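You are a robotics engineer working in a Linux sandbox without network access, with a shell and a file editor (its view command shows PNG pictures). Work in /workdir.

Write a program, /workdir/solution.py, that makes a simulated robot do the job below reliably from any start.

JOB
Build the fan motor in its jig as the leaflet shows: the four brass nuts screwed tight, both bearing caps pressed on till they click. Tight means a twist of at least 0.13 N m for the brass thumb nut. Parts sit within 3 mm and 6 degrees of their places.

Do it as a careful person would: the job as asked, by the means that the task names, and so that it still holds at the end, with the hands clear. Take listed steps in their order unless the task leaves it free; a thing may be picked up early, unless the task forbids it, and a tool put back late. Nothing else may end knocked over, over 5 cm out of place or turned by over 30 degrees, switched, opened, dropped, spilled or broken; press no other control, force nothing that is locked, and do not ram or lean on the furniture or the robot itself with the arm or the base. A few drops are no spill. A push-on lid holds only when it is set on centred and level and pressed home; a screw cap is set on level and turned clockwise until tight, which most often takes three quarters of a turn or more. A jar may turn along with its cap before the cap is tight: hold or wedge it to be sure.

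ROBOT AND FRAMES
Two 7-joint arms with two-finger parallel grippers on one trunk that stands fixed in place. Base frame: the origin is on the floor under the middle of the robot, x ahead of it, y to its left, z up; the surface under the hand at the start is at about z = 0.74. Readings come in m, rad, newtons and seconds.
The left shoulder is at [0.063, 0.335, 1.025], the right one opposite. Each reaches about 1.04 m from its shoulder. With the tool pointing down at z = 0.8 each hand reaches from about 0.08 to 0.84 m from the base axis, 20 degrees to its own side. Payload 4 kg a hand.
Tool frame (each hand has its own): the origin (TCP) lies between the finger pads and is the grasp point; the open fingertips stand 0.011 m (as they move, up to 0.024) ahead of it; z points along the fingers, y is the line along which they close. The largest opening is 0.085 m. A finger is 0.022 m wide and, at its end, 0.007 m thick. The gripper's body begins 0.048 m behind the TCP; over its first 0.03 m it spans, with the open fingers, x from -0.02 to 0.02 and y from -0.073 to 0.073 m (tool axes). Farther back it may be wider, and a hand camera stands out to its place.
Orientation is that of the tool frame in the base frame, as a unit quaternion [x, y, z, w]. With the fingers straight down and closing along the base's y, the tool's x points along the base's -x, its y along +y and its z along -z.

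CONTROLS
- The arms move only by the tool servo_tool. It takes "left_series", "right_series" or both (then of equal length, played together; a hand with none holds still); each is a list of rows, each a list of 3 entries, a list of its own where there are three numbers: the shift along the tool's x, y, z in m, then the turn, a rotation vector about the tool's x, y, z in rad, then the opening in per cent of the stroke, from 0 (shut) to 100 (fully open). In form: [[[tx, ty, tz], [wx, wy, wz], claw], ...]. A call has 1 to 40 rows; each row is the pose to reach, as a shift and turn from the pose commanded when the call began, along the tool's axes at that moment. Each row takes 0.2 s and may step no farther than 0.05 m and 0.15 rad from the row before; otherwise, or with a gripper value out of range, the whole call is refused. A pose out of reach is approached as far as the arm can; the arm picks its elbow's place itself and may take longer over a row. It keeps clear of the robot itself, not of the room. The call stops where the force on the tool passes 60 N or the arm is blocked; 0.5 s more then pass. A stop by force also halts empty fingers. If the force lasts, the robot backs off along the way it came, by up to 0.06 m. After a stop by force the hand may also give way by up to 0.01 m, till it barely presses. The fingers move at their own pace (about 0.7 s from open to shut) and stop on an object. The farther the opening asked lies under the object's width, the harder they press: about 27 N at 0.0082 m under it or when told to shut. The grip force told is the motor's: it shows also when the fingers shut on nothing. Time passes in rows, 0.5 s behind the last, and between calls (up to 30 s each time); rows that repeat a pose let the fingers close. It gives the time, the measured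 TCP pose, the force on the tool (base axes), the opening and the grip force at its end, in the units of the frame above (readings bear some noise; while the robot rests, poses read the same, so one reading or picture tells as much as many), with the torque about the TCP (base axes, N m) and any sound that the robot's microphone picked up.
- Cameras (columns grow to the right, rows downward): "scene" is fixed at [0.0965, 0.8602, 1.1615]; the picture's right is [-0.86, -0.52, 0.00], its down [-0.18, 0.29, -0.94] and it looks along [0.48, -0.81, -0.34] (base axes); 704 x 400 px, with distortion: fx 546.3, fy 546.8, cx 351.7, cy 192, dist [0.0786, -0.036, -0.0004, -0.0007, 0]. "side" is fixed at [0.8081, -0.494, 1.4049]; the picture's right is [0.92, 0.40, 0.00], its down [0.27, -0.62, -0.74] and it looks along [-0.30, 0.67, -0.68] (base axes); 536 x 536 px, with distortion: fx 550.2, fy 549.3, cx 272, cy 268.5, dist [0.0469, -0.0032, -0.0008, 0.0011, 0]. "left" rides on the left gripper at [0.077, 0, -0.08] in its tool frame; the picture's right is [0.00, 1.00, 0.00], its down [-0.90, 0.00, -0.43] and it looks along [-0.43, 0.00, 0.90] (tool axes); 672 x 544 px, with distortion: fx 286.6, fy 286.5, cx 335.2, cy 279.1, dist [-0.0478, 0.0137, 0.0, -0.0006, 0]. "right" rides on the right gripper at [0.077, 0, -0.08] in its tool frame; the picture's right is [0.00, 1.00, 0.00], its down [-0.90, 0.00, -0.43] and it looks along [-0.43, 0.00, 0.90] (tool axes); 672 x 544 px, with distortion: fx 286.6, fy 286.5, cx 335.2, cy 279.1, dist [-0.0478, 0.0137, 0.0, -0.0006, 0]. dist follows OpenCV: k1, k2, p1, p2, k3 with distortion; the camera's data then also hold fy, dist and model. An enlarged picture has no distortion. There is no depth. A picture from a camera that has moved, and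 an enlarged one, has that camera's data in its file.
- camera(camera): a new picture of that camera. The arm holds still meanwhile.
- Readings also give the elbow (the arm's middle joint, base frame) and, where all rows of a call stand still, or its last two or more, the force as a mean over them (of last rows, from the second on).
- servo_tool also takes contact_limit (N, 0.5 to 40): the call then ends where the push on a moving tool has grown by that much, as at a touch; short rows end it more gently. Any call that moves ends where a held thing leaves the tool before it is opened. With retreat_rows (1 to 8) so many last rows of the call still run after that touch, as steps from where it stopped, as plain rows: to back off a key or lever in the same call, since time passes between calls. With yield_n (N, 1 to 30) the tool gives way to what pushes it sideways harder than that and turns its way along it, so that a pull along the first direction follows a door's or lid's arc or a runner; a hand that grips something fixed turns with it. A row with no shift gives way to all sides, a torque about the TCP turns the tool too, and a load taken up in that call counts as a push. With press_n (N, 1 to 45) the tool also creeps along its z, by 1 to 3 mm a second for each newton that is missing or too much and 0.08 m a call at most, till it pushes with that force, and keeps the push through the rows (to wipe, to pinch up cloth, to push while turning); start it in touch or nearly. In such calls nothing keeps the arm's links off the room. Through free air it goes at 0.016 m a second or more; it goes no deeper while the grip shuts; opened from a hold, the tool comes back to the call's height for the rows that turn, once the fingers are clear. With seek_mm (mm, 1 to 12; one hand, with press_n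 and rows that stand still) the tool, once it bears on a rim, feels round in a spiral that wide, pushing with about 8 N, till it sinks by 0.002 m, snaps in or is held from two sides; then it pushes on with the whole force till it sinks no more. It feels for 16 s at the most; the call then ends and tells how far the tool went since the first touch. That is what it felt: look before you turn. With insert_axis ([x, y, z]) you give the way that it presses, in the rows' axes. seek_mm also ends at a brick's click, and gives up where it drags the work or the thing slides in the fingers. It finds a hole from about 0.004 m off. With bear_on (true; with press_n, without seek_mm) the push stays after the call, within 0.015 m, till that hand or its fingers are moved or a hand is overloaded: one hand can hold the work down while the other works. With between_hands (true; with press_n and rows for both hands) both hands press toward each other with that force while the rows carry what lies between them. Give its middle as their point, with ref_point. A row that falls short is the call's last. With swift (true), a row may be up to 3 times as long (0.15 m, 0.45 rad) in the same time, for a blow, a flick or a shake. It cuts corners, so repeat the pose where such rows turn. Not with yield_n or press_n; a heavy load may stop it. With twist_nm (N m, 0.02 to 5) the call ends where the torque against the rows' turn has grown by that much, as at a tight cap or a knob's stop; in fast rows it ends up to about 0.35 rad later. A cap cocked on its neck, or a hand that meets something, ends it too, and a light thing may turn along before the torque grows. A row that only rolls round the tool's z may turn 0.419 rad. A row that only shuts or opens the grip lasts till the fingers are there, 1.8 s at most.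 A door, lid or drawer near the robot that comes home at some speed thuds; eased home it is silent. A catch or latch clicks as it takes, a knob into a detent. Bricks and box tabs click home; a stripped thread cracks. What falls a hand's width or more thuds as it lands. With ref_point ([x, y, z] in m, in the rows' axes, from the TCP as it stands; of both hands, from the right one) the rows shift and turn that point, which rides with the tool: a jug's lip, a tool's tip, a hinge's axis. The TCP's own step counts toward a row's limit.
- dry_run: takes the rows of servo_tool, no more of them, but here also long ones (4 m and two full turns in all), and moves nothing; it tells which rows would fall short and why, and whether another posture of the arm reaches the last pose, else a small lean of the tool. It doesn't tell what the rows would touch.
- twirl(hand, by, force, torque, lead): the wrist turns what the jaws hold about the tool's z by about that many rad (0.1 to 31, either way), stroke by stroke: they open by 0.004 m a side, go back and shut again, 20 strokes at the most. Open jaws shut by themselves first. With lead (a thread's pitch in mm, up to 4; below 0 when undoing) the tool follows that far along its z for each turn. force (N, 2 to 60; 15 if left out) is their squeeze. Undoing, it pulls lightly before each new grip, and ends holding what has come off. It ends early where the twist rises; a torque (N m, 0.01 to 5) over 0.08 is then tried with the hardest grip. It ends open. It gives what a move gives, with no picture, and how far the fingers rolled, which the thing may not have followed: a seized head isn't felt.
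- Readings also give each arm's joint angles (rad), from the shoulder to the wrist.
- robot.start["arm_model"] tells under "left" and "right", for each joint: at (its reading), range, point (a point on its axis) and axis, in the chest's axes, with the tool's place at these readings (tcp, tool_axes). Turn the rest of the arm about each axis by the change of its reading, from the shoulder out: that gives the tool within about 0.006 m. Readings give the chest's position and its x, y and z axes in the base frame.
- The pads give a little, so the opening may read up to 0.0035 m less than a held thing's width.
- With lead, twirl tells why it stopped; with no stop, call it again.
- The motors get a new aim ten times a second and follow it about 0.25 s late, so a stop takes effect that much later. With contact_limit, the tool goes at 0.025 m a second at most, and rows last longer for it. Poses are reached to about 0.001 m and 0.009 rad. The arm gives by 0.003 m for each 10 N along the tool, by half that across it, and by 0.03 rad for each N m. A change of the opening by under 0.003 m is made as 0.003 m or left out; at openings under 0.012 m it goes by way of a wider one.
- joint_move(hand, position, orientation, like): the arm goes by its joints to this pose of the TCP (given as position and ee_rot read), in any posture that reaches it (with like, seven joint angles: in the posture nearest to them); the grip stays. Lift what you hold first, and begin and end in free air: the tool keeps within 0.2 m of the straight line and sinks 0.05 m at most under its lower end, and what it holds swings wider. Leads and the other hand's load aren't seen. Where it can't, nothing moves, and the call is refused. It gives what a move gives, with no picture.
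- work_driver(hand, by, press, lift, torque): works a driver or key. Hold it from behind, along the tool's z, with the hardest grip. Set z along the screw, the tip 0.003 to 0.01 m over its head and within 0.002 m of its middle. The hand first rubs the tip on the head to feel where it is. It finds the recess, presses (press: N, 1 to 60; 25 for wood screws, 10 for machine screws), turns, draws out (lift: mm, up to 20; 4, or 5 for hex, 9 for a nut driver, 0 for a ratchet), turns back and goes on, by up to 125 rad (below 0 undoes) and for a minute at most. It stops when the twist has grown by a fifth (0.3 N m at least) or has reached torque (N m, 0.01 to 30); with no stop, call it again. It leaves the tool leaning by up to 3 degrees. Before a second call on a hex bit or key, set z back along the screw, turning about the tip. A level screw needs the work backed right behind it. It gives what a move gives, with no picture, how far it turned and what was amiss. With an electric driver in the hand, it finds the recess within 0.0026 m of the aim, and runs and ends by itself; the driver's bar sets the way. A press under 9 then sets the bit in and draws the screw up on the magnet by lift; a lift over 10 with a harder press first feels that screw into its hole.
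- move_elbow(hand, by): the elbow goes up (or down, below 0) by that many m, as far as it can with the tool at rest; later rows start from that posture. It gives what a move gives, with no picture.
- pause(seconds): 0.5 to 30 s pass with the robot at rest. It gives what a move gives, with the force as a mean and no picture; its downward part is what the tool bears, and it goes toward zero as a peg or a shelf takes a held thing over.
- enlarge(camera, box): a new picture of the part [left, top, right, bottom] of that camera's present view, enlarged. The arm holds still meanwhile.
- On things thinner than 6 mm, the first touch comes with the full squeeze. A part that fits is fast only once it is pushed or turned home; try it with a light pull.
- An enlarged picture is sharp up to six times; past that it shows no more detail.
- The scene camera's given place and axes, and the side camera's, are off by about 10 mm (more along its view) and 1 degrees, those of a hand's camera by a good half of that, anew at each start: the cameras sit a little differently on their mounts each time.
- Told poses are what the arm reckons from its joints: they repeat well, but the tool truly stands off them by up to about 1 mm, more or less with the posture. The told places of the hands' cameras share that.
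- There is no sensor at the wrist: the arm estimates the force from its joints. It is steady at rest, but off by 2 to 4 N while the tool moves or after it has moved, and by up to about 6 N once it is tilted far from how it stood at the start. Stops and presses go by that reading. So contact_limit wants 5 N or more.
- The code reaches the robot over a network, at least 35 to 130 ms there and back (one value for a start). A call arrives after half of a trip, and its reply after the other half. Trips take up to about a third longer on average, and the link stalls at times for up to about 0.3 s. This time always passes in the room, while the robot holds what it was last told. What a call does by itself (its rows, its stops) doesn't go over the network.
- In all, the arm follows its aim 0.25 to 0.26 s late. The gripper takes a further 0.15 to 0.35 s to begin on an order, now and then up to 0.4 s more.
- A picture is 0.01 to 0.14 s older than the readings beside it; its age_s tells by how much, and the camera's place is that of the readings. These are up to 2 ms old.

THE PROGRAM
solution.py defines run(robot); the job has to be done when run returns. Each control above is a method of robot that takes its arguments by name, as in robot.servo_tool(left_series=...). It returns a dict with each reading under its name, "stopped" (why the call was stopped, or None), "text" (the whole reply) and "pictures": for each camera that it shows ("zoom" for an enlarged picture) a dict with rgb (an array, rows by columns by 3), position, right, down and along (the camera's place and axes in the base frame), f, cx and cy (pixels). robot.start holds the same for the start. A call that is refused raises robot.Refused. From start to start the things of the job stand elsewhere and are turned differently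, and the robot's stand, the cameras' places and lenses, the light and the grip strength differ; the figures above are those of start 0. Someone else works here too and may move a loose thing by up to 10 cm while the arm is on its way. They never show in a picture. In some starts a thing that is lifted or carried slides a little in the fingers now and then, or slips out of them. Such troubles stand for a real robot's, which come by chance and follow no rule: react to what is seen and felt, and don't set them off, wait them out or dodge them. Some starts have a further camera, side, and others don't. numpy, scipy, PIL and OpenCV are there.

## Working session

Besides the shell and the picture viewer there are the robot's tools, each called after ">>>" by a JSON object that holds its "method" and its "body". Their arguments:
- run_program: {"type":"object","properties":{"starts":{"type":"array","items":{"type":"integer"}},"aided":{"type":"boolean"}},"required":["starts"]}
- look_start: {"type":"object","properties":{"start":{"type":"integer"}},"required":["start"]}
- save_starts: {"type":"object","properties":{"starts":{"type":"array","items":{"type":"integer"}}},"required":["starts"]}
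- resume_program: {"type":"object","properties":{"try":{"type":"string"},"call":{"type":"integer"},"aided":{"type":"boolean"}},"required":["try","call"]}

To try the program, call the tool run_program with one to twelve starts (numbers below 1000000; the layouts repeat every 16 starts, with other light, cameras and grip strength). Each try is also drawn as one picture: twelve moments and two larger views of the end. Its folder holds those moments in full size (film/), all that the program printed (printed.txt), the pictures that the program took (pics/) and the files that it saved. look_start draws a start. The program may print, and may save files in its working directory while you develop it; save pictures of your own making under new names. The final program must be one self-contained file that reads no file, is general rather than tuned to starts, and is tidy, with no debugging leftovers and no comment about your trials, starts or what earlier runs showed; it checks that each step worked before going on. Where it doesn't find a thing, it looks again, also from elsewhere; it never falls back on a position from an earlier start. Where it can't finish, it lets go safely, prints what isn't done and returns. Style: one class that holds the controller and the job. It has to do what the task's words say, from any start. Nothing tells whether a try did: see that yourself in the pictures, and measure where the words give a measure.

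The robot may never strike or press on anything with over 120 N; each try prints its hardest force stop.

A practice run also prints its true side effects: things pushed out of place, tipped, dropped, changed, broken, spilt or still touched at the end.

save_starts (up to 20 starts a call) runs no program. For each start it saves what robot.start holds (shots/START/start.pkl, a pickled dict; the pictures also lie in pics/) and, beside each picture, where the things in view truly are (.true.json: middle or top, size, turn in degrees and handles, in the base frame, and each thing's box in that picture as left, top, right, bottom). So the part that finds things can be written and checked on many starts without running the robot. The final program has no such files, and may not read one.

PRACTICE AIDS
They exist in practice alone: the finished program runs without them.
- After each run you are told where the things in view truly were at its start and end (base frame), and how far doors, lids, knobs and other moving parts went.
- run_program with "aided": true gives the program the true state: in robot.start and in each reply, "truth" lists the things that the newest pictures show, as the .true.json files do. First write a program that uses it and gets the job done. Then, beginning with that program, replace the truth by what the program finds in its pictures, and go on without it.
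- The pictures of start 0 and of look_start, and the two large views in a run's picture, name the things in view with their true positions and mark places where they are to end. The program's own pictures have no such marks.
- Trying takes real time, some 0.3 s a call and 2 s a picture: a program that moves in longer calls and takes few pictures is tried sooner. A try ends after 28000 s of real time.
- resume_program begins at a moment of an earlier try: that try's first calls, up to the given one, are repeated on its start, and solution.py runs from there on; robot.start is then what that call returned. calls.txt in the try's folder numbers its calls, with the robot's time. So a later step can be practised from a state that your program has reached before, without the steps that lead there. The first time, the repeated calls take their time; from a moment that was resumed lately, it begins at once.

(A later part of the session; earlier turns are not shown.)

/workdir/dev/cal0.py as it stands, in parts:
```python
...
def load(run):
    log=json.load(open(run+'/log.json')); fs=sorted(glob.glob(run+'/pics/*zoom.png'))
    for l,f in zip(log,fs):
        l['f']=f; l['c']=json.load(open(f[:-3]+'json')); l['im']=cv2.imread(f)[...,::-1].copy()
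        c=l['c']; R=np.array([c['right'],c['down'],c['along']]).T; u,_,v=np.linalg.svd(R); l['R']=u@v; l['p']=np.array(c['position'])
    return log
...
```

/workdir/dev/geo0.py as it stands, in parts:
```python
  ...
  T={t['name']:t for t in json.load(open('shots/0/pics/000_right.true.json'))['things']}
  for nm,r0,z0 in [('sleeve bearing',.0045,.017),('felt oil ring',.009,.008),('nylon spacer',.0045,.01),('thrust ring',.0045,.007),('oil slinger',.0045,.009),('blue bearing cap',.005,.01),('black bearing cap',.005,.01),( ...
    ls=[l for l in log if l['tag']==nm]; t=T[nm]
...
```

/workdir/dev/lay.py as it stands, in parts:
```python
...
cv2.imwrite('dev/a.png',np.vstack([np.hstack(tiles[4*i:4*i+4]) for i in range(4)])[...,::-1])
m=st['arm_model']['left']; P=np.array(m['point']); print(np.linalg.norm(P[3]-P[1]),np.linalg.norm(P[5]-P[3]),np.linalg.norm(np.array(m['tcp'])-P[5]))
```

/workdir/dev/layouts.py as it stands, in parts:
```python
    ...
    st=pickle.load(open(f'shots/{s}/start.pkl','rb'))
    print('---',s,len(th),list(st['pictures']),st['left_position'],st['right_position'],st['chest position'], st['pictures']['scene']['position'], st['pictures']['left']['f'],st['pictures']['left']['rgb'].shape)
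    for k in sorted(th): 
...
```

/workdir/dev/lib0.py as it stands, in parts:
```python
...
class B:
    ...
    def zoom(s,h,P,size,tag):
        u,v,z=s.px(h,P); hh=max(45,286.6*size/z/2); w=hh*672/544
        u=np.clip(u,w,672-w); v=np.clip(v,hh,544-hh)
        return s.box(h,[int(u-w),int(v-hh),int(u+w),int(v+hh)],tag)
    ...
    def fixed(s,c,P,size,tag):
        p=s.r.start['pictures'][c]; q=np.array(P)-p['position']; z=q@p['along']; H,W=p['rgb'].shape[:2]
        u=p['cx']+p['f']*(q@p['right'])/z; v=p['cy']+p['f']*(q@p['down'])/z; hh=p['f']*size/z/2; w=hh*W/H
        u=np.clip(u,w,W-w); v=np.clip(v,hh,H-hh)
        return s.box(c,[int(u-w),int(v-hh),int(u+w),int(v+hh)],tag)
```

```bash
mkdir -p /workdir/src; cd /workdir; cat > src/00_head.py <<'E'
"""Builds the fan motor in its jig, step by step as the leaflet shows.

The hand cameras are calibrated on the jig. Every part is then located by fitting an edge
model to enlarged pictures: on the bench, in the fingers, and once more in its place.
Lengths are in millimetres and poses are 4 x 4 matrices in the base frame. A part's own
frame has its origin in the middle of its foot, with z along its axis.
"""
from types import SimpleNamespace as Record

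import cv2
import numpy as np
from numpy.linalg import inv, norm
from scipy import ndimage
from scipy.optimize import least_squares
from scipy.spatial.transform import Rotation

HANDS = {"left": 1, "right": -1}
UP = np.array([0.0, 0.0, 1.0])
QUARTER = np.pi / 2
CORNERS = np.array([[1, 1], [-1, -1], [-1, 1], [1, -1]])

# Each shape as seen from above: its (radius, height) corners from the axis outward.
PROFILES = {
    "jig": [(7, 0), (7, 16)],
    "studded bell": [(5, 0), (5, 9), (8.3, 9), (8.3, 14.6), (8.7, 15), (15.1, 15), (15.5, 14.6),
                     (15.5, 4), (33, 4), (33, 32)],
    "front bell": [(5, 21), (5, 27), (8.3, 27), (8.3, 32.6), (8.7, 33), (15.1, 33), (15.5, 32.6),
                   (15.5, 24)],
    "stator": [(22.5, 10), (22.5, 26)],
    "rotor": [(0, 118), (2.8, 118), (4, 116.4), (4, 54), (20, 54), (22, 52), (22, 36)],
    "bearing": [(4.35, 0), (4.35, 16.6), (4.75, 17), (7, 17), (8, 16), (8, 1)],
    "felt ring": [(8.3, 0), (8.3, 8), (12.8, 8), (12.8, 0)],
    "blue cap": [(5, 8.5), (5, 9.6), (5.4, 10), (15.1, 10), (15.5, 9.6), (15.5, 0)],
    "black cap": [(5, 8.5), (5, 9.6), (5.4, 10), (15.1, 10), (15.5, 9.6), (15.5, 0)],
    "spacer": [(4.25, 0), (4.25, 9.6), (4.65, 10), (6.6, 10), (7, 9.6), (7, 0.4)],
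    "thrust ring": [(4.25, 0), (4.25, 6.6), (4.65, 7), (8.6, 7), (9, 6.6), (9, 0.4)],
    "slinger": [(4.25, 0), (4.25, 8.6), (4.65, 9), (7.6, 9), (8, 8.6), (8, 0.4)],
    "nut": [(2.8, 0), (2.8, 10), (9, 10), (9, 0)],
}
SQUARE = ("studded bell", "stator", "front bell")
HALF_SIDE = 38.0
STUDS = 29.0 * CORNERS
JIG_HALF = np.array([62.5, 67.5])
JIG_SCREWS = np.c_[CORNERS * [51.0, 56.0], np.full(4, 16.7)]

WRIST = 309.5       # from the TCP back to the wrist's centre
REACH = 724.0       # from the shoulder to the wrist, with the elbow still a little bent
TWIST = 2.45        # how far the hand may be turned from the arm's own direction


def frame(position=(0, 0, 0), turn=(0, 0, 0)):
    pose = np.eye(4)
    pose[:3, :3] = Rotation.from_rotvec(turn).as_matrix()
    pose[:3, 3] = position
    return pose


def upright(position, yaw=0.0):
    return frame(position, yaw * UP)


def tool_frame(position, heading, lean=0.0):
    """Fingers down, the camera toward `heading`, the fingers leaning that way by `lean`."""
    return upright(position, heading) @ frame(turn=(0, -lean, 0)) @ np.diag([1.0, -1, -1, 1])


def shifted(pose, shift):
    return frame(shift) @ pose


def apply(pose, points):
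    return np.asarray(points, float) @ pose[:3, :3].T + pose[:3, 3]


def yaw_of(pose):
    return np.arctan2(pose[1, 0], pose[0, 0])


def tilt_of(pose):
    return np.arccos(np.clip(pose[2, 2], -1, 1))


def wrap(angle, period=2 * np.pi):
    return (angle + period / 2) % period - period / 2


def unit(vectors):
    return vectors / (norm(vectors, axis=-1, keepdims=True) + 1e-12)


def sample(image, pixels):
    """The image's values at sub-pixel places, zero outside it."""
    flat = pixels.reshape(-1, pixels.shape[-2], 2).astype(np.float32)
    values = cv2.remap(image, flat, None, cv2.INTER_LINEAR)
    return values.reshape(pixels.shape[:-1] + image.shape[2:])


def arc(radius, z, centre=(0, 0), start=0.0, span=2 * np.pi):
    """Edge samples along a level arc: rows of position and direction."""
    count = int(np.clip(radius * 6, 24, 72) * span / (2 * np.pi)) + 1
    a = start + (np.arange(count) + 0.5) * span / count
    return np.c_[centre[0] + radius * np.cos(a), centre[1] + radius * np.sin(a), z + 0 * a,
                 -np.sin(a), np.cos(a), 0 * a]


def line(start, end, step=2.5):
    start, end = np.array(start, float), np.array(end, float)
    count = int(norm(end - start) / step) + 1
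    share = (np.arange(count)[:, None] + 0.5) / count
    return np.c_[start + share * (end - start), np.tile(unit(end - start), (count, 1))]


def repeated(edges, times):
    """The edges, repeated evenly round the z axis."""
    edges = np.vstack(edges).reshape(-1, 3)
    return [apply(frame(turn=2 * np.pi * k / times * UP), edges).reshape(-1, 6)
            for k in range(times)]


class FanMotorBuilder:
    def __init__(self, robot):
        self.robot = robot
        self.reading = start = robot.start
        chest = np.eye(4)
        chest[:3, :3] = np.array(start["chest axes"]).T
        chest[:3, 3] = 1e3 * np.array(start["chest position"])
        self.arms = {}
        for hand in HANDS:
            model = start["arm_model"][hand]
            tool = frame(1e3 * np.array(start[f"{hand}_position"]))
            tool[:3, :3] = Rotation.from_matrix(
                chest[:3, :3] @ np.array(model["tool_axes"]).T).as_matrix()
            lens = start["pictures"][hand]
            self.arms[hand] = Record(
                shoulder=apply(chest, 1e3 * np.r_[model["point"][0][:2], model["point"][1][2]]),
                roll_sense=np.sign(model["axis"][6][2]), lens=lens,
                mount=inv(tool) @ self.camera_pose(lens), correction=np.eye(4),
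                opening=85.0, jig=None)
        self.jig = None

E
cat > src/10_motion.py <<'E'
    # ------------------------------------------------------------------ motion

    def command(self, control, **arguments):
        self.reading = getattr(self.robot, control)(**arguments)
        return self.reading

    def tool(self, hand):
        return frame(1e3 * np.array(self.reading[f"{hand}_position"]),
                     Rotation.from_quat(self.reading[f"{hand}_ee_rot"]).as_rotvec())

    def width(self, hand):
        return 1e3 * self.reading[f"{hand}_grip_width"]

    def bearing_from_shoulder(self, hand, point):
        offset = point[:2] - self.arms[hand].shoulder[:2]
        return np.arctan2(offset[1], offset[0])

    def twist(self, hand, pose):
        return wrap(yaw_of(pose) - self.bearing_from_shoulder(hand, pose[:3, 3]))

    def stretch(self, hand, pose):
        return norm(apply(pose, (0, 0, -WRIST)) - self.arms[hand].shoulder)

    def reaches(self, hand, pose):
        return 300 < self.stretch(hand, pose) < REACH and abs(self.twist(hand, pose)) < TWIST

    def swing(self, hand, start, goal):
        """The turn about the vertical from start to goal that stays in the wrist's range."""
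        rolled = self.arms[hand].roll_sense * self.reading[f"{hand}_joint angles"][6]
        now = rolled + wrap(self.twist(hand, start) - rolled)
        return (self.twist(hand, goal) - now + self.bearing_from_shoulder(hand, goal[:3, 3])
                - self.bearing_from_shoulder(hand, start[:3, 3]))

    @staticmethod
    def blend(start, goal, share, swing=0.0):
        rest = Rotation.from_matrix((inv(start) @ frame(turn=-swing * UP) @ goal)[:3, :3])
        pose = frame(turn=share * swing * UP) @ start @ frame(turn=share * rest.as_rotvec())
        pose[:3, 3] = start[:3, 3] + share * (goal[:3, 3] - start[:3, 3])
        return pose

    def pace(self, path, step):
        """Poses one row apart along a path of poses, easing in and out."""
        cost = [max(norm(b[:3, 3] - a[:3, 3]) / step,
                    Rotation.from_matrix(a[:3, :3].T @ b[:3, :3]).magnitude() / 0.145, 1e-6)
                for a, b in zip(path, path[1:])]
        along = np.r_[0, np.cumsum(cost)]
        shares = [1.0] * int(np.ceil(along[-1]))
        if step > 15 and along[-1] > 0.4:
            shares = [0.5] + shares[1:] + [0.5, 0.15]
        marks = np.interp(np.cumsum(shares) / sum(shares) * along[-1], along, range(len(path)))
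        legs = np.minimum(marks.astype(int), len(path) - 2)
        return [self.blend(path[i], path[i + 1], mark - i) for i, mark in zip(legs, marks)]

    def play(self, tracks, **options):
        """Sends each hand through its list of poses, one row a pose."""
        length = max(map(len, tracks.values()))
        size = int(np.ceil(length / np.ceil(length / 36)))
        for first in range(0, length, size):
            series = {}
            for hand, poses in tracks.items():
                origin, previous, rows = inv(self.tool(hand)), np.array([0, 0, 0, 1.0]), []
                for index in range(first, min(first + size, length)):
                    step = origin @ poses[min(index, len(poses) - 1)]
                    q = Rotation.from_matrix(step[:3, :3]).as_quat()
                    previous = q = q if q @ previous >= 0 else -q
                    turn = unit(q[:3]) * 2 * np.arctan2(norm(q[:3]), q[3])
                    rows.append([(step[:3, 3] / 1e3).tolist(), turn.tolist(),
                                 min(100.0, self.arms[hand].opening / 0.85)])
                series[f"{hand}_series"] = rows
            if self.command("servo_tool", **series, **options)["stopped"]:
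                break
        return self.reading

    def move(self, hand, *path, step=40.0, hold=0, **options):
        poses = self.pace([self.tool(hand), *path], step)
        return self.play({hand: poses + poses[-1:] * hold}, **options)

    def sweep(self, hand, goal):
        """Close poses on the straight way from where the hand is to the goal."""
        start = self.tool(hand)
        swing = self.swing(hand, start, goal)
        count = int(max(norm(goal[:2, 3] - start[:2, 3]) / 8, abs(swing) / 0.08)) + 2
        return [self.blend(start, goal, share, swing) for share in np.linspace(0, 1, count)]

    def set_grip(self, hand, opening):
        self.arms[hand].opening = opening
        return self.play({hand: [self.tool(hand)]})

E
cat > src/20_vision.py <<'E'
    # ------------------------------------------------------------------ pictures

    @staticmethod
    def camera_pose(picture):
        axes = np.array([picture["right"], picture["down"], picture["along"]]).T
        return frame(1e3 * np.array(picture["position"]), Rotation.from_matrix(axes).as_rotvec())

    def enlarge(self, hand, box):
        reply = self.robot.enlarge(camera=hand, box=[int(round(edge)) for edge in box])
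        return self.make_view(hand, reply["pictures"]["zoom"])

    def make_view(self, hand, picture):
        told, arm = self.camera_pose(picture), self.arms[hand]
        rgb = np.asarray(picture["rgb"], np.float32)
        return Record(hand=hand, rgb=rgb, told=told, pose=told @ arm.correction,
                      tool=told @ inv(arm.mount), width=self.width(hand), f=picture["f"],
                      centre=np.array([picture["cx"], picture["cy"]]), slopes=self.slopes(rgb))

    def shoot(self, hand, points, margin):
        """An enlarged picture that just holds the points, with a margin round them."""
        arm = self.arms[hand]
        size = np.array(arm.lens["rgb"].shape[1::-1], float)
        local = apply(inv(self.tool(hand) @ arm.mount @ arm.correction), np.atleast_2d(points))
        depth = np.maximum(local[:, 2:], 20)
        rays = np.vstack([local[:, :2] - margin, local[:, :2] + margin]) / np.vstack([depth] * 2)
        bend = 1 + arm.lens["dist"][0] * np.minimum((rays ** 2).sum(1, keepdims=True), 1)
        pixels = np.clip(arm.lens["f"] * rays * bend + [arm.lens["cx"], arm.lens["cy"]], 0, size)
        half = size / 2 * np.clip((np.ptp(pixels, axis=0) / size).max(), 1 / 6, 1)
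        middle = np.clip((pixels.min(0) + pixels.max(0)) / 2, half, size - half)
        return self.enlarge(hand, np.r_[middle - half, middle + half])

    @staticmethod
    def project(view, points):
        local = (points - view.pose[:3, 3]) @ view.pose[:3, :3]
        return view.f * local[..., :2] / np.maximum(local[..., 2:], 1) + view.centre

    @staticmethod
    def on_plane(view, pixels, z):
        rays = (np.asarray(pixels, float) - view.centre) / view.f
        rays = np.concatenate([rays, np.ones_like(rays[..., :1])], -1) @ view.pose[:3, :3].T
        return view.pose[:3, 3] + rays * (z - view.pose[2, 3]) / np.minimum(rays[..., 2:], -0.2)

    @staticmethod
    def slopes(rgb):
        smooth = cv2.GaussianBlur(rgb, (0, 0), 0.7)
        return cv2.Scharr(smooth, -1, 1, 0) / 32, cv2.Scharr(smooth, -1, 0, 1) / 32

    @staticmethod
    def edge_field(slopes):
        """Each pixel's edge direction as a doubled angle, weighted by a saturating contrast."""
        gx, gy = slopes
        xx, yy, xy = (gx * gx).sum(2), (gy * gy).sum(2), (gx * gy).sum(2)
        contrast = np.sqrt(xx + yy) + 1e-3
        return np.dstack([xx - yy, 2 * xy]) / (contrast * (contrast + 8))[..., None]

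    # ------------------------------------------------------------------ edge models

    @staticmethod
    def surface(kind, points):
        """The height of a shape's upper surface over points of its own frame."""
        radii, heights = np.array(PROFILES[kind], float).T
        radius = np.hypot(points[..., 0], points[..., 1])
        round_part = kind not in SQUARE and kind != "jig"
        z = np.interp(radius, radii + 1e-6 * np.arange(len(radii)), heights, left=-np.inf,
                      right=-np.inf if round_part else heights[-1])
        if kind == "stator":
            z = z + 2 * np.sqrt(np.maximum(25 - (radius - 27.5) ** 2, 0))
        half = JIG_HALF if kind == "jig" else HALF_SIDE
        return np.where((np.abs(points[..., :2]) <= half).all(-1), z, -np.inf)

    @staticmethod
    def outline(kind, eye):
        """All edges of a shape, with the flanks of its cylinders as seen from `eye`."""
        def turned(profile, centre=(0, 0)):
            found = [arc(radius, z, centre) for radius, z in profile if radius > 0]
            offset = eye[:2] - centre
            for (radius, top), (below, foot) in zip(profile, profile[1:]):
                if radius == below and top > foot and norm(offset) > 1.5 * radius:
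                    for side in (-1, 1):
                        a = np.arctan2(*offset[::-1]) + side * np.arccos(radius / norm(offset))
                        xy = centre + radius * np.array([np.cos(a), np.sin(a)])
                        found.append(line([*xy, foot], [*xy, top], max(1.5, (top - foot) / 25)))
            return found

        profile = PROFILES[kind]
        edges, top = turned(profile), profile[-1][1]
        if kind == "jig":
            x, y = JIG_HALF
            edges += [arc(3.85, screw[2], screw[:2]) for screw in JIG_SCREWS] * 2
            edges += repeated([line((x, 8 - y, top), (x, y - 8, top), 4),
                               line((8 - x, y, top), (x - 8, y, top), 4)], 2)
            edges += repeated([line((d, -16, 27), (d, 16, 27)) for d in (40.5, 50.5)], 4)
        elif kind in SQUARE:
            edges += repeated([line((HALF_SIDE, -32, top), (HALF_SIDE, 32, top), 2),
                               line((HALF_SIDE, 32, top), (32, HALF_SIDE, top), 2)], 4)
            if kind == "studded bell":
                for stud in STUDS:
                    edges += [arc(1.6, 80, stud)] + turned([(2.5, 70), (2.5, 33)], stud)[2:]
            else:
                edges += [arc(3, top, stud) for stud in STUDS] * 2
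            if kind != "stator":
                floor = 4 if kind == "studded bell" else top
                edges += repeated([arc(r, floor, start=-0.17, span=0.34) for r in (22.5, 27.5)], 8)
        return np.vstack(edges)

    def visible_edges(self, view, kind, pose, screens=()):
        """The shape's edges that neither itself, the fingers nor the `screens` hide."""
        eye = view.pose[:3, 3]
        edges = self.outline(kind, apply(inv(pose), eye))
        points = apply(pose, edges[:, :3])
        pixels = self.project(view, points)
        seen = ((pixels > 3) & (pixels < np.array(view.rgb.shape[1::-1]) - 4)).all(1)
        rays = points[:, None] + unit(eye - points)[:, None] * np.geomspace(0.3, 60, 24)[:, None]
        for other, place in [(kind, pose), *screens]:
            local = apply(inv(place), rays)
            seen &= ~((local[..., 2] > 0)
                      & (local[..., 2] < self.surface(other, local) - 0.02)).any(1)
        local, eye = apply(inv(view.tool), points), apply(inv(view.tool), eye)
        for x in (11.5, 0, -11.5):
            share = (eye[0] - x) / np.maximum(eye[0] - local[:, :1], 1e-3)
            _, y, z = (eye + share * (local - eye)).T
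            seen &= ~((share[:, 0] < 1) & (z < self.fingertip(view.width) + 0.5)
                      & (abs(abs(y) - view.width / 2 - 8) < 8))
        return edges[seen]

    @staticmethod
    def fingertip(opening):
        """How far the fingertips stand ahead of the TCP; they swing on links."""
        return np.sqrt(57.0 ** 2 - (opening / 2 - 5) ** 2) - 32.6

    def edge_pixels(self, view, pose, edges):
        pixels = self.project(view, apply(pose, edges[:, :3]))
        along = unit(self.project(view, apply(pose, edges[:, :3] + 0.1 * edges[:, 3:])) - pixels)
        return pixels, np.c_[-along[:, 1], along[:, 0]]

    @staticmethod
    def scale(view, point):
        """Pixels per millimetre at a point."""
        return view.f / max((point - view.pose[:3, 3]) @ view.pose[:3, 2], 20)

    def search(self, view, kind, guesses, span, screens=()):
        """The best match among the guessed poses, each shifted level by up to `span`."""
        scale = self.scale(view, guesses[0][:3, 3])
        step = max(span / 20, 1.2 / scale)
        field = cv2.GaussianBlur(self.edge_field(view.slopes), (0, 0), 0.5 * step * scale)
        ticks = step * np.arange(-int(span / step), int(span / step) + 1)
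        shifts = np.stack(np.meshgrid(ticks, ticks, [0.0]), -1).reshape(-1, 1, 3)
        best, found = -np.inf, guesses[0]
        for guess in guesses:
            edges = self.visible_edges(view, kind, guess, screens)
            edges = edges[::len(edges) // 300 + 1]
            if len(edges) < 12:
                continue
            nx, ny = self.edge_pixels(view, guess, edges)[1].T
            met = sample(field, self.project(view, apply(guess, edges[:, :3]) + shifts))
            scores = (met[..., 0] * (nx * nx - ny * ny) + met[..., 1] * 2 * nx * ny).mean(1)
            if scores.max() > best:
                best, found = scores.max(), shifted(guess, shifts[scores.argmax(), 0])
        return found

    def match(self, view, pixels, normals, reach):
        """For each model edge: the offset to the picture's edge beside it, and a weight."""
        ticks = np.arange(-2 * np.ceil(reach) - 1, 2 * np.ceil(reach) + 2) / 2
        places = pixels[:, None] + ticks[:, None] * normals[:, None]
        gx, gy = (sample(slope, places) for slope in view.slopes)
        nx, ny = normals[:, None, :1], normals[:, None, 1:]
        across, along = norm(gx * nx + gy * ny, axis=2), norm(gx * ny - gy * nx, axis=2)
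        across = ndimage.gaussian_filter1d(across, 0.8, axis=1, mode="nearest")
        before, here, after = across[:, :-2], across[:, 1:-1], across[:, 2:]
        peak = (here >= before) & (here > after) & (here > 1.5) & (here > 1.5 * along[:, 1:-1])
        merit = peak * here / (here + 8)
        pick = np.arange(len(pixels)), (merit / (1 + (1.5 * ticks[1:-1] / reach) ** 2)).argmax(1)
        nudge = 0.25 * (after - before)[pick] / np.maximum((2 * here - before - after)[pick], 1e-6)
        return ticks[1:-1][pick[1]] + np.clip(nudge, -0.5, 0.5), merit[pick]

    def refine(self, views, kind, pose, slack, screens=()):
        """Fits the pose to the edges in the views; gives it with the share of edges found.

        `slack` says how far the pose may be off: in level place, height, tilt and yaw.
        """
        level, height, tilt, yaw = slack
        round_part = kind not in SQUARE and kind != "jig"
        spread = np.array([level, level, height, tilt, tilt, 0 if round_part else yaw]) + 1e-7
        pivot = apply(pose, (0, 0, max(z for _, z in PROFILES[kind]) / 2))
        start, change, support = pose, np.zeros(6), 0.0
        for reach in (5, 3.5, 2.5, 2, 1.5, 1.5):
            matrix, vector, found = np.diag(spread ** -2), -change / spread ** 2, []
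            for view in views:
                edges = self.visible_edges(view, kind, pose, screens)
                if len(edges) < 12:
                    return pose, 0.0
                pixels, normals = self.edge_pixels(view, pose, edges)
                offset, weight = self.match(view, pixels, normals, reach)
                found.append((weight > 0) & (abs(offset) < 1.2))
                points = apply(pose, edges[:, :3])
                motions = [*np.eye(3), *(np.cross(axis, points - pivot) for axis in np.eye(3))]
                slope = np.array([((self.project(view, points + 1e-3 * motion) - pixels)
                                   * normals).sum(1) * 1e3 for motion in motions])
                weight = 0.3 * weight / (1 + (2.5 * offset / reach) ** 2)
                matrix = matrix + (slope * weight) @ slope.T
                vector = vector + (slope * weight) @ offset
            change = change + np.linalg.solve(matrix, vector)
            pose = frame(pivot + change[:3], change[3:]) @ frame(-pivot) @ start
            support = np.concatenate(found).mean()
        return pose, support

E
cat > src/30_setup.py <<'E'
    # ------------------------------------------------------------------ jig and calibration

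    def plan_view(self, view, z, cell):
        """The view redrawn on the level plane at height z, with each cell's place."""
        height, width = view.rgb.shape[:2]
        corners = self.on_plane(view, [[0, 0], [width, 0], [0, height], [width, height]], z)
        low = np.maximum(corners.min(0)[:2], view.pose[:2, 3] - 450)
        high = np.minimum(corners.max(0)[:2], view.pose[:2, 3] + 450)
        x, y = np.meshgrid(*(np.arange(a, b, cell) for a, b in zip(low, high)))
        places = np.dstack([x, y, np.full_like(x, z)])
        blur = max(0.4 * cell * self.scale(view, corners.mean(0)), 0.1)
        return sample(cv2.GaussianBlur(view.rgb, (0, 0), blur), self.project(view, places)), places

    @staticmethod
    def correlate(field, edges, cell):
        """How well level edges match a plan view's edge field, for each place of their origin."""
        half = int(np.abs(edges[:, :2]).max() / cell) + 2
        columns, rows = np.rint(edges[:, :2] / cell).astype(int).T + half
        tx, ty = edges[:, 3], edges[:, 4]
        score = 0
        for channel, weights in enumerate((ty * ty - tx * tx, -2 * tx * ty)):
            kernel = np.zeros((2 * half + 1, 2 * half + 1), np.float32)
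            np.add.at(kernel, (rows, columns), weights / len(edges))
            score = score + cv2.filter2D(field[..., channel], -1, kernel,
                                         borderType=cv2.BORDER_CONSTANT)
        return score

    @staticmethod
    def peaks(score, apart, count):
        cells = np.argwhere((score == ndimage.maximum_filter(score, apart)) & (score > 0))
        return [tuple(cell) for cell in cells[np.argsort(-score[tuple(cells.T)])[:count]]]

    def spot_jig(self, view, bench):
        """The jig's pose in a wide view, with the share of its edges found."""
        rgb, places = self.plan_view(view, bench + 16, 2.0)
        red, green, blue = np.moveaxis(rgb, 2, 0)
        brown = ((red > 1.12 * green) & (green < 1.7 * blue + 10)).astype(np.float32)
        mat = (green > 1.05 * red).astype(np.float32)
        score = (cv2.blur(brown, (55, 55)) - 0.5).clip(0) * cv2.blur(mat, (95, 95))
        fits = [(None, 0.0)]
        for cell in self.peaks(score, 50, 3):
            guesses = [upright(self.on_plane(view, self.project(view, places[cell]), z + 16)
                               - 16 * UP, yaw)
                       for yaw in np.radians(np.arange(-90, 90, 3)) for z in (bench - 6, bench + 6)]
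            pose = self.search(view, "jig", guesses, 30)
            fits.append(self.refine([view], "jig", pose, (10, 15, 0.01, 0.1)))
        return max(fits, key=lambda fit: fit[1])

    def calibrate(self, hand, views):
        """Finds how the hand's camera truly sits, from views of the jig at different angles."""
        arm, seen = self.arms[hand], []
        marks = np.vstack([JIG_SCREWS, (0, 0, 16)])
        for view in views:
            ray = unit(self.jig[:3, 3] - view.pose[:3, 3])
            guesses = [shifted(self.jig, depth * ray) @ frame(turn=yaw * UP)
                       for depth in range(-20, 21, 4) for yaw in (-0.025, 0, 0.025)]
            pose = self.search(view, "jig", guesses, 28)
            for _ in range(2):
                pose, support = self.refine([view], "jig", pose, (10, 10, 0.03, 0.05))
            if support > 0.6:
                seen.append((view, self.project(view, apply(pose, marks))))
        if len(seen) < 4:
            return False

        def misfit(x):
            jig = upright(x[6:9], x[9])
            errors = [x[:3] / 30, x[3:6] / 0.05]
            for view, pixels in seen:
                view.pose = view.told @ frame(x[:3], x[3:6])
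                errors.append((self.project(view, apply(jig, marks)) - pixels).ravel())
            return np.concatenate(errors)

        fit = least_squares(misfit, np.r_[np.zeros(6), self.jig[:3, 3], yaw_of(self.jig)],
                            x_scale="jac", loss="soft_l1")
        arm.correction, arm.jig = frame(fit.x[:3], fit.x[3:6]), upright(fit.x[6:9], fit.x[9])
        self.note("calib", hand, len(seen), fit.x[:3], 1e3 * fit.x[3:6], fit.x[6:9], 1e3 * fit.x[9], fit.fun.std())  # DEV
        return fit.fun.std() < 1.5

E
cat > dev/hooks.py <<'E'

    # DEV hooks
    def note(self, *a):
        print("%.0f#%d" % (self.reading["clock"], self.robot.n), *[np.round(x, 2).tolist() if isinstance(x, (np.ndarray, float, np.floating)) else x for x in a], file=self.robot.out, flush=True)


import pickle, sys, traceback
class Spy:
    def __init__(s, robot):
        s.r = robot; s.start = robot.start; s.Refused = robot.Refused; s.n = 0; s.b = None
        s.out = open("log.txt", "w"); s.pk = open("log.pkl", "wb")
    def __getattr__(s, name):
        def f(**k):
            r = getattr(s.r, name)(**k); s.n += 1
            rec = dict(n=s.n, name=name, args=k, stack=[x.name for x in traceback.extract_stack()[-9:-1]],
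                       reply={a: b for a, b in r.items() if a != "pictures"},
                       pics={c: {a: b for a, b in p.items() if a != "rgb"} for c, p in r["pictures"].items()})
            if s.b is not None:
                rec["state"] = {a: b for a, b in vars(s.b).items() if a not in ("robot", "arms", "reading", "views", "scenery")}
                rec["arms"] = {h: {a: b for a, b in vars(m).items() if a != "lens"} for h, m in s.b.arms.items()}
            pickle.dump(rec, s.pk); s.pk.flush()
            odd = {a: b for a, b in r.items() if not a.startswith(("left_", "right_", "chest")) and a not in ("text", "clock", "pictures", "truth", "taken") and b is not None and "joints allow" not in a}
            if odd and name != "enlarge": print("   >#%d" % s.n, name, odd, file=s.out, flush=True)
            return r
        return f
E
cat > dev/off.py <<'E'
# offline helpers: load builder code + a run's log
import sys,glob,json,pickle,numpy as np,cv2,types
np.set_printoptions(precision=2,suppress=True,linewidth=200)
src=''.join(open(f).read() for f in sorted(glob.glob('/workdir/src/[0-8]*.py')))+open('/workdir/dev/hooks.py').read()
open('/tmp/built.py','w').write(src); exec(compile(src,'/tmp/built.py','exec'),globals())
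def builder(start=0):
    st=pickle.load(open(f'/workdir/shots/{start%16}/start.pkl','rb'))
    return FanMotorBuilder(types.SimpleNamespace(start=st,n=0,out=sys.stdout))
def pic(f):
    p=json.load(open(f[:-3]+'json')); p['rgb']=cv2.imread(f)[...,::-1].copy(); return p
def records(run):
    out=[]; f=open(run+'/log.pkl','rb')
    while True:
        try: out.append(pickle.load(f))
        except Exception: break
    fs=iter(sorted(glob.glob(run+'/pics/*zoom.png'),key=lambda s:int(s.split('/')[-1].split('_')[0]))); last=None
    for r in out:
        if 'clock' in r['reply']: last=r['reply']
        r['reading']=last
        if r['name']=='enlarge': r['file']=next(fs,None)
    return out
def restore(b,r):
    for h,d in r['arms'].items(): vars(b.arms[h]).update(d)
    vars(b).update(r['state'])
    if r['reading']: b.reading=r['reading']
def view_of(b,r,keep=False):
    if not keep: restore(b,r)
    elif r['reading']: b.reading=r['reading']
    return b.make_view(r['args']['camera'],pic(r['file']))
def draw(b,v,items,k=2,crop=None,screens=()):
    im=cv2.resize(v.rgb,None,fx=k,fy=k,interpolation=cv2.INTER_CUBIC).clip(0,255).astype('u1'); allp=[]
    for kind,pose in items:
        e=b.visible_edges(v,kind,pose,[s for s in screens if s[1] is not pose])
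        if len(e)==0: continue
        px,n=b.edge_pixels(v,pose,e); o,w=b.match(v,px,n,1.5); allp.append(px)
        for p,ok in zip(px,(w>0)&(abs(o)<1.2)): cv2.circle(im,tuple(int(x) for x in np.rint(((p+.5)*k-.5)*16)),14,(0,255,0) if ok else (255,0,255),-1,cv2.LINE_AA,4)
    if crop and allp:
        a=np.vstack(allp)*k; c=(a.min(0)+a.max(0))/2; h=np.ptp(a,axis=0).max()/2+10*k
        im=cv2.resize(cv2.getRectSubPix(im,(int(2*h),int(2*h)),tuple(map(float,c))),(crop,crop),interpolation=cv2.INTER_AREA)
    return im
def sheet(ims,cols,out='/workdir/dev/a.png',labels=None):
    ims=[np.ascontiguousarray(i) for i in ims]
    for i,l in zip(ims,labels or []): cv2.putText(i,str(l),(3,14),0,.45,(255,255,0),1,cv2.LINE_AA)
    while len(ims)%cols: ims.append(np.zeros_like(ims[0]))
    cv2.imwrite(out,np.vstack([np.hstack(ims[i:i+cols]) for i in range(0,len(ims),cols)])[...,::-1])
E
cat > dev/t1.py <<'E'
from off import *
import time
for s in (0,7,14):
  b=builder(s); fs=sorted(glob.glob(f'runs/006_start{s}/pics/*zoom.png'))
  for h,f in (('left',fs[0]),('right',fs[5])):
    t=time.time(); v=b.make_view(h,pic(f)); p,su=b.spot_jig(v,740); print(s,h,p[:3,3] if su else None,su and np.degrees(yaw_of(p)),su,time.time()-t)
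    if s==0: j=p
b=builder(0); b.jig=j
vs=[b.make_view('right',pic(f)) for f in sorted(glob.glob(f'runs/005_start0/pics/*zoom.png'))[:11]]
t=time.time(); b.calibrate('right',vs); print(time.time()-t)
for sel in ([0,1,2,9],[1,2,4,10],[0,2,9,10],[0,2,5,10,4]):
    for v in vs: v.pose=v.told
    b.calibrate('right',[vs[i] for i in sel])
print([round(b.refine([v],'jig',b.arms['right'].jig,(1,1,.01,.01))[1],2) for v in [vs[i] for i in sel]])
E
python3 dev/t1.py
```

```text
0 left [582.54  82.49 747.76] -0.2698340248664622 0.9479166666666666 4.660687685012817
0 right [583.2   87.16 748.74] -0.5074252451025141 0.9745222929936306 4.9453325271606445
7 left [ 678.32 -116.15  728.55] -0.43374335204717385 0.5896328293736501 3.014777183532715
7 right [ 686.33 -117.18  746.81] 0.15168458958090866 0.9645833333333333 1.8114795684814453
14 left [677.31 -16.71 738.08] 0.3884822190366198 0.8626126126126126 3.104217052459717
14 right [684.49 -14.39 748.26] 0.5882299929129278 0.9517819706498952 3.519300937652588
0#0 calib right 11 [4.7, -0.47, 6.31] [3.22, 6.69, -7.56] [580.61, 80.3, 740.43] 0.08 0.31
8.49117398262024
0#0 calib right 4 [4.68, -0.28, 5.62] [2.67, 6.33, -8.12] [580.49, 80.33, 741.14] 0.37 0.13
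0#0 calib right 4 [4.69, 0.3, 6.44] [6.12, 6.49, -10.14] [580.45, 80.39, 740.28] 2.76 0.16
0#0 calib right 4 [4.63, -0.24, 6.21] [3.88, 6.78, -9.29] [580.51, 80.32, 740.46] 1.49 0.29
0#0 calib right 5 [4.91, -0.03, 6.49] [4.99, 5.46, -7.1] [580.55, 80.35, 740.31] -0.72 0.21
[np.float64(0.99), np.float64(0.98), np.float64(0.98), np.float64(0.99), np.float64(0.97)]
```

```bash
cd /workdir; cat >> src/30_setup.py <<'E'
    def vantage(self, hand, point, heading, lean, height, slant):
        """A pose `height` over the point from which the camera sees it `slant` off the vertical.

        Where that is out of reach, the nearest pose toward the shoulder.
        """
        pose = tool_frame(point + height * UP, heading, lean)
        eye = (pose @ self.arms[hand].mount)[:3, 3] - point
        wanted = eye[2] * np.tan(slant) * np.array([np.cos(heading), np.sin(heading)])
        return self.within_reach(hand, shifted(pose, np.r_[wanted - eye[:2], 0]))

    def within_reach(self, hand, pose):
        inward = unit((self.arms[hand].shoulder - apply(pose, (0, 0, -WRIST))) * [1, 1, 0])
        for _ in range(150):
            if self.stretch(hand, pose) < REACH:
                break
            pose = shifted(pose, 3 * inward)
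        return pose

    def rest_pose(self, hand):
        side = HANDS[hand]
        return tool_frame((490, side * 520, self.bench + 280), side * 0.4)

    def move_both(self, goals):
        self.play({hand: self.pace(self.sweep(hand, goal), 45) for hand, goal in goals.items()})

    def find_jig(self):
        for x, y in ((560, 200), (680, 200), (440, 200), (560, 350)):
            self.move_both({hand: tool_frame((x, side * y, self.bench + 300), 0, 0.3)
                            for hand, side in HANDS.items()})
            fits = [self.spot_jig(self.enlarge(hand, (0, 0, 672, 544)), self.bench)
                    for hand in HANDS]
            pose, support = max(fits, key=lambda fit: fit[1])
            if support > 0.7:
                self.jig = upright(pose[:3, 3], yaw_of(pose))
                return
        raise RuntimeError("the jig was not found")

    def calibrate_hands(self):
        angles = ((0, 0.7, -0.5), (-0.7, 0.3, 0.05), (-1.6, 0, 0.1), (0, 0, 0.3), (1.6, 0, 0.35),
                  (0.7, 0.35, -0.3))
        for hand, other in (("left", "right"), ("right", "left")):
            middle, views = self.jig[:3, 3] + 16 * UP, []
            outward = self.bearing_from_shoulder(hand, middle)
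            for height in (165, 190):
                for twist, lean, slant in angles:
                    goal = self.vantage(hand, middle, outward + twist, lean, height, slant)
                    if not views:
                        self.move_both({other: self.rest_pose(other)})
                    self.move(hand, *self.sweep(hand, goal), hold=1)
                    views.append(self.shoot(hand, apply(self.jig, JIG_SCREWS), 20))
                if self.calibrate(hand, views):
                    break
            else:
                raise RuntimeError(f"the {hand} camera could not be calibrated")
            self.jig = self.arms[hand].jig
        self.bench = np.mean([arm.jig[2, 3] for arm in self.arms.values()])

    def scan(self, shift=(0, 0)):
        """Enlarged pictures of the bench all round the jig, taken by both hands."""
        views = []
        for ahead in (-130, 130):
            goals = {}
            for hand, side in HANDS.items():
                spot = np.r_[self.jig[:2, 3] + shift + (ahead, side * 200), self.bench]
                goals[hand] = self.vantage(hand, spot, 0, 0.35, 300, 0.1)
            self.move_both(goals)
            views += [self.enlarge(hand, (left, 100, left + 300, 343))
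                      for hand in HANDS for left in (60, 312)]
        return views

E
sed -i 's/^        self.jig = None$/        self.jig = None\n        self.bench = BENCH/; s/^WRIST = 309.5 /BENCH = 740.0       # the bench top, roughly; it is measured at the jig\nWRIST = 309.5 /' src/00_head.py
cat > dev/build.sh <<'E'
#!/bin/bash
# build.sh probe.py : dev build with hooks ; build.sh final : clean build
cd /workdir
if [ "$1" = final ]; then cat src/*.py | grep -v '# DEV$' > solution.py; else cat src/[0-8]*.py dev/hooks.py $1 > solution.py; fi
python3 -m py_compile solution.py && wc -l solution.py
E
chmod +x dev/build.sh
cat > dev/p1.py <<'E'
def run(robot):
    robot=Spy(robot); b=robot.b=FanMotorBuilder(robot)
    b.find_jig(); b.note('jig',b.jig[:3,3]); b.scan(); b.calibrate_hands()
    T={}
    for t in sorted(robot.start['truth'],key=lambda t:-t['centre'][0]): T[t['name']]=1e3*np.array(t['centre'])
    small=T['motor rotor'][0]>550
    last=None
    if T['motor rotor'][0]>450:
      for nm,P in sorted(T.items(),key=lambda t:t[1][1]):
        big=any(w in nm for w in('bell','stator','rotor'))
        if big==small: continue
        h='left' if P[1]>150 else 'right'; o=b.bearing_from_shoulder(h,P)
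        if h=='left' and last=='right': b.move_both({'right':b.rest_pose('right')})
        last=h
        for k,(tw,ln,sl) in enumerate(((0,.5,0.05),(1.0,0,.7),(-1.0,0,.7))):
            g=b.vantage(h,P,o+tw,ln-(.2 if big and k else 0),120 if big else 85,sl*(.85 if big else 1))
            if k==0: b.move(h,*b.sweep(h,shifted(g,70*UP)),g,hold=1)
            else: b.move(h,*b.sweep(h,g),hold=1)
            b.tag=nm; b.shoot(h,P,65 if big else 20)
        b.move(h,shifted(g,70*UP))
    else:
        h='left'; P=np.array([430,330,740.]); b.tag='grip'
        p=robot.start['pictures']['scene']; q=(P+[0,0,150])/1e3-p['position']; hd=np.arctan2(q[1],q[0])+np.pi/2
        for k,w in ((0,85),(1,85),(1,45),(1,16)):
            b.arms[h].opening=w
            b.move(h,*b.sweep(h,tool_frame(P+[0,0,215],hd+k*np.pi/2)),hold=5)
            robot.enlarge(camera='scene',box=[100,0,600,284])
        g=tool_frame(P+[0,0,60],0); b.move(h,*b.sweep(h,shifted(g,130*UP)),g)
        def err(tag,g):
            d=b.tool(h)@inv(g); b.note(tag,b.tool(h)[:3,3]-g[:3,3],1e3*Rotation.from_matrix(d[:3,:3]).as_rotvec(),b.reading[h+'_ft_force'])
        err('arrive',g); b.command('pause',seconds=.5); err('p',g); b.command('pause',seconds=2); err('p',g)
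        for k in range(3): b.move(h,g); err('fix',g)
        for d in ([10,0,-20],[0,0.3,0],[0.3,0,0],[0,-1,0],[-10,5,-10]):
            g=shifted(g,d); b.move(h,g); err(str(d),g); b.move(h,g); err('  fix',g)
        for w in (16,45,76):
            b.set_grip(h,w); err('w %.1f'%b.width(h),g)
            t=tool_frame(np.r_[g[:2,3],b.arms[h].jig[2,3]+b.fingertip(w)],0)
            b.move(h,shifted(t,2*UP)); err('above',t)
            b.move(h,shifted(t,-6*UP),step=1,contact_limit=5); err('touch',t)
            b.command('pause',seconds=.5); err('p',t)
            for k in range(4):
                b.command('servo_tool',left_series=[[[0,0,.001 if k<2 else -.002],[0,0,0],w/.85]]); err('push',t)
            b.move(h,g)
    print(open('log.txt').read())
E
dev/build.sh dev/p1.py
```

```text
653 solution.py
```

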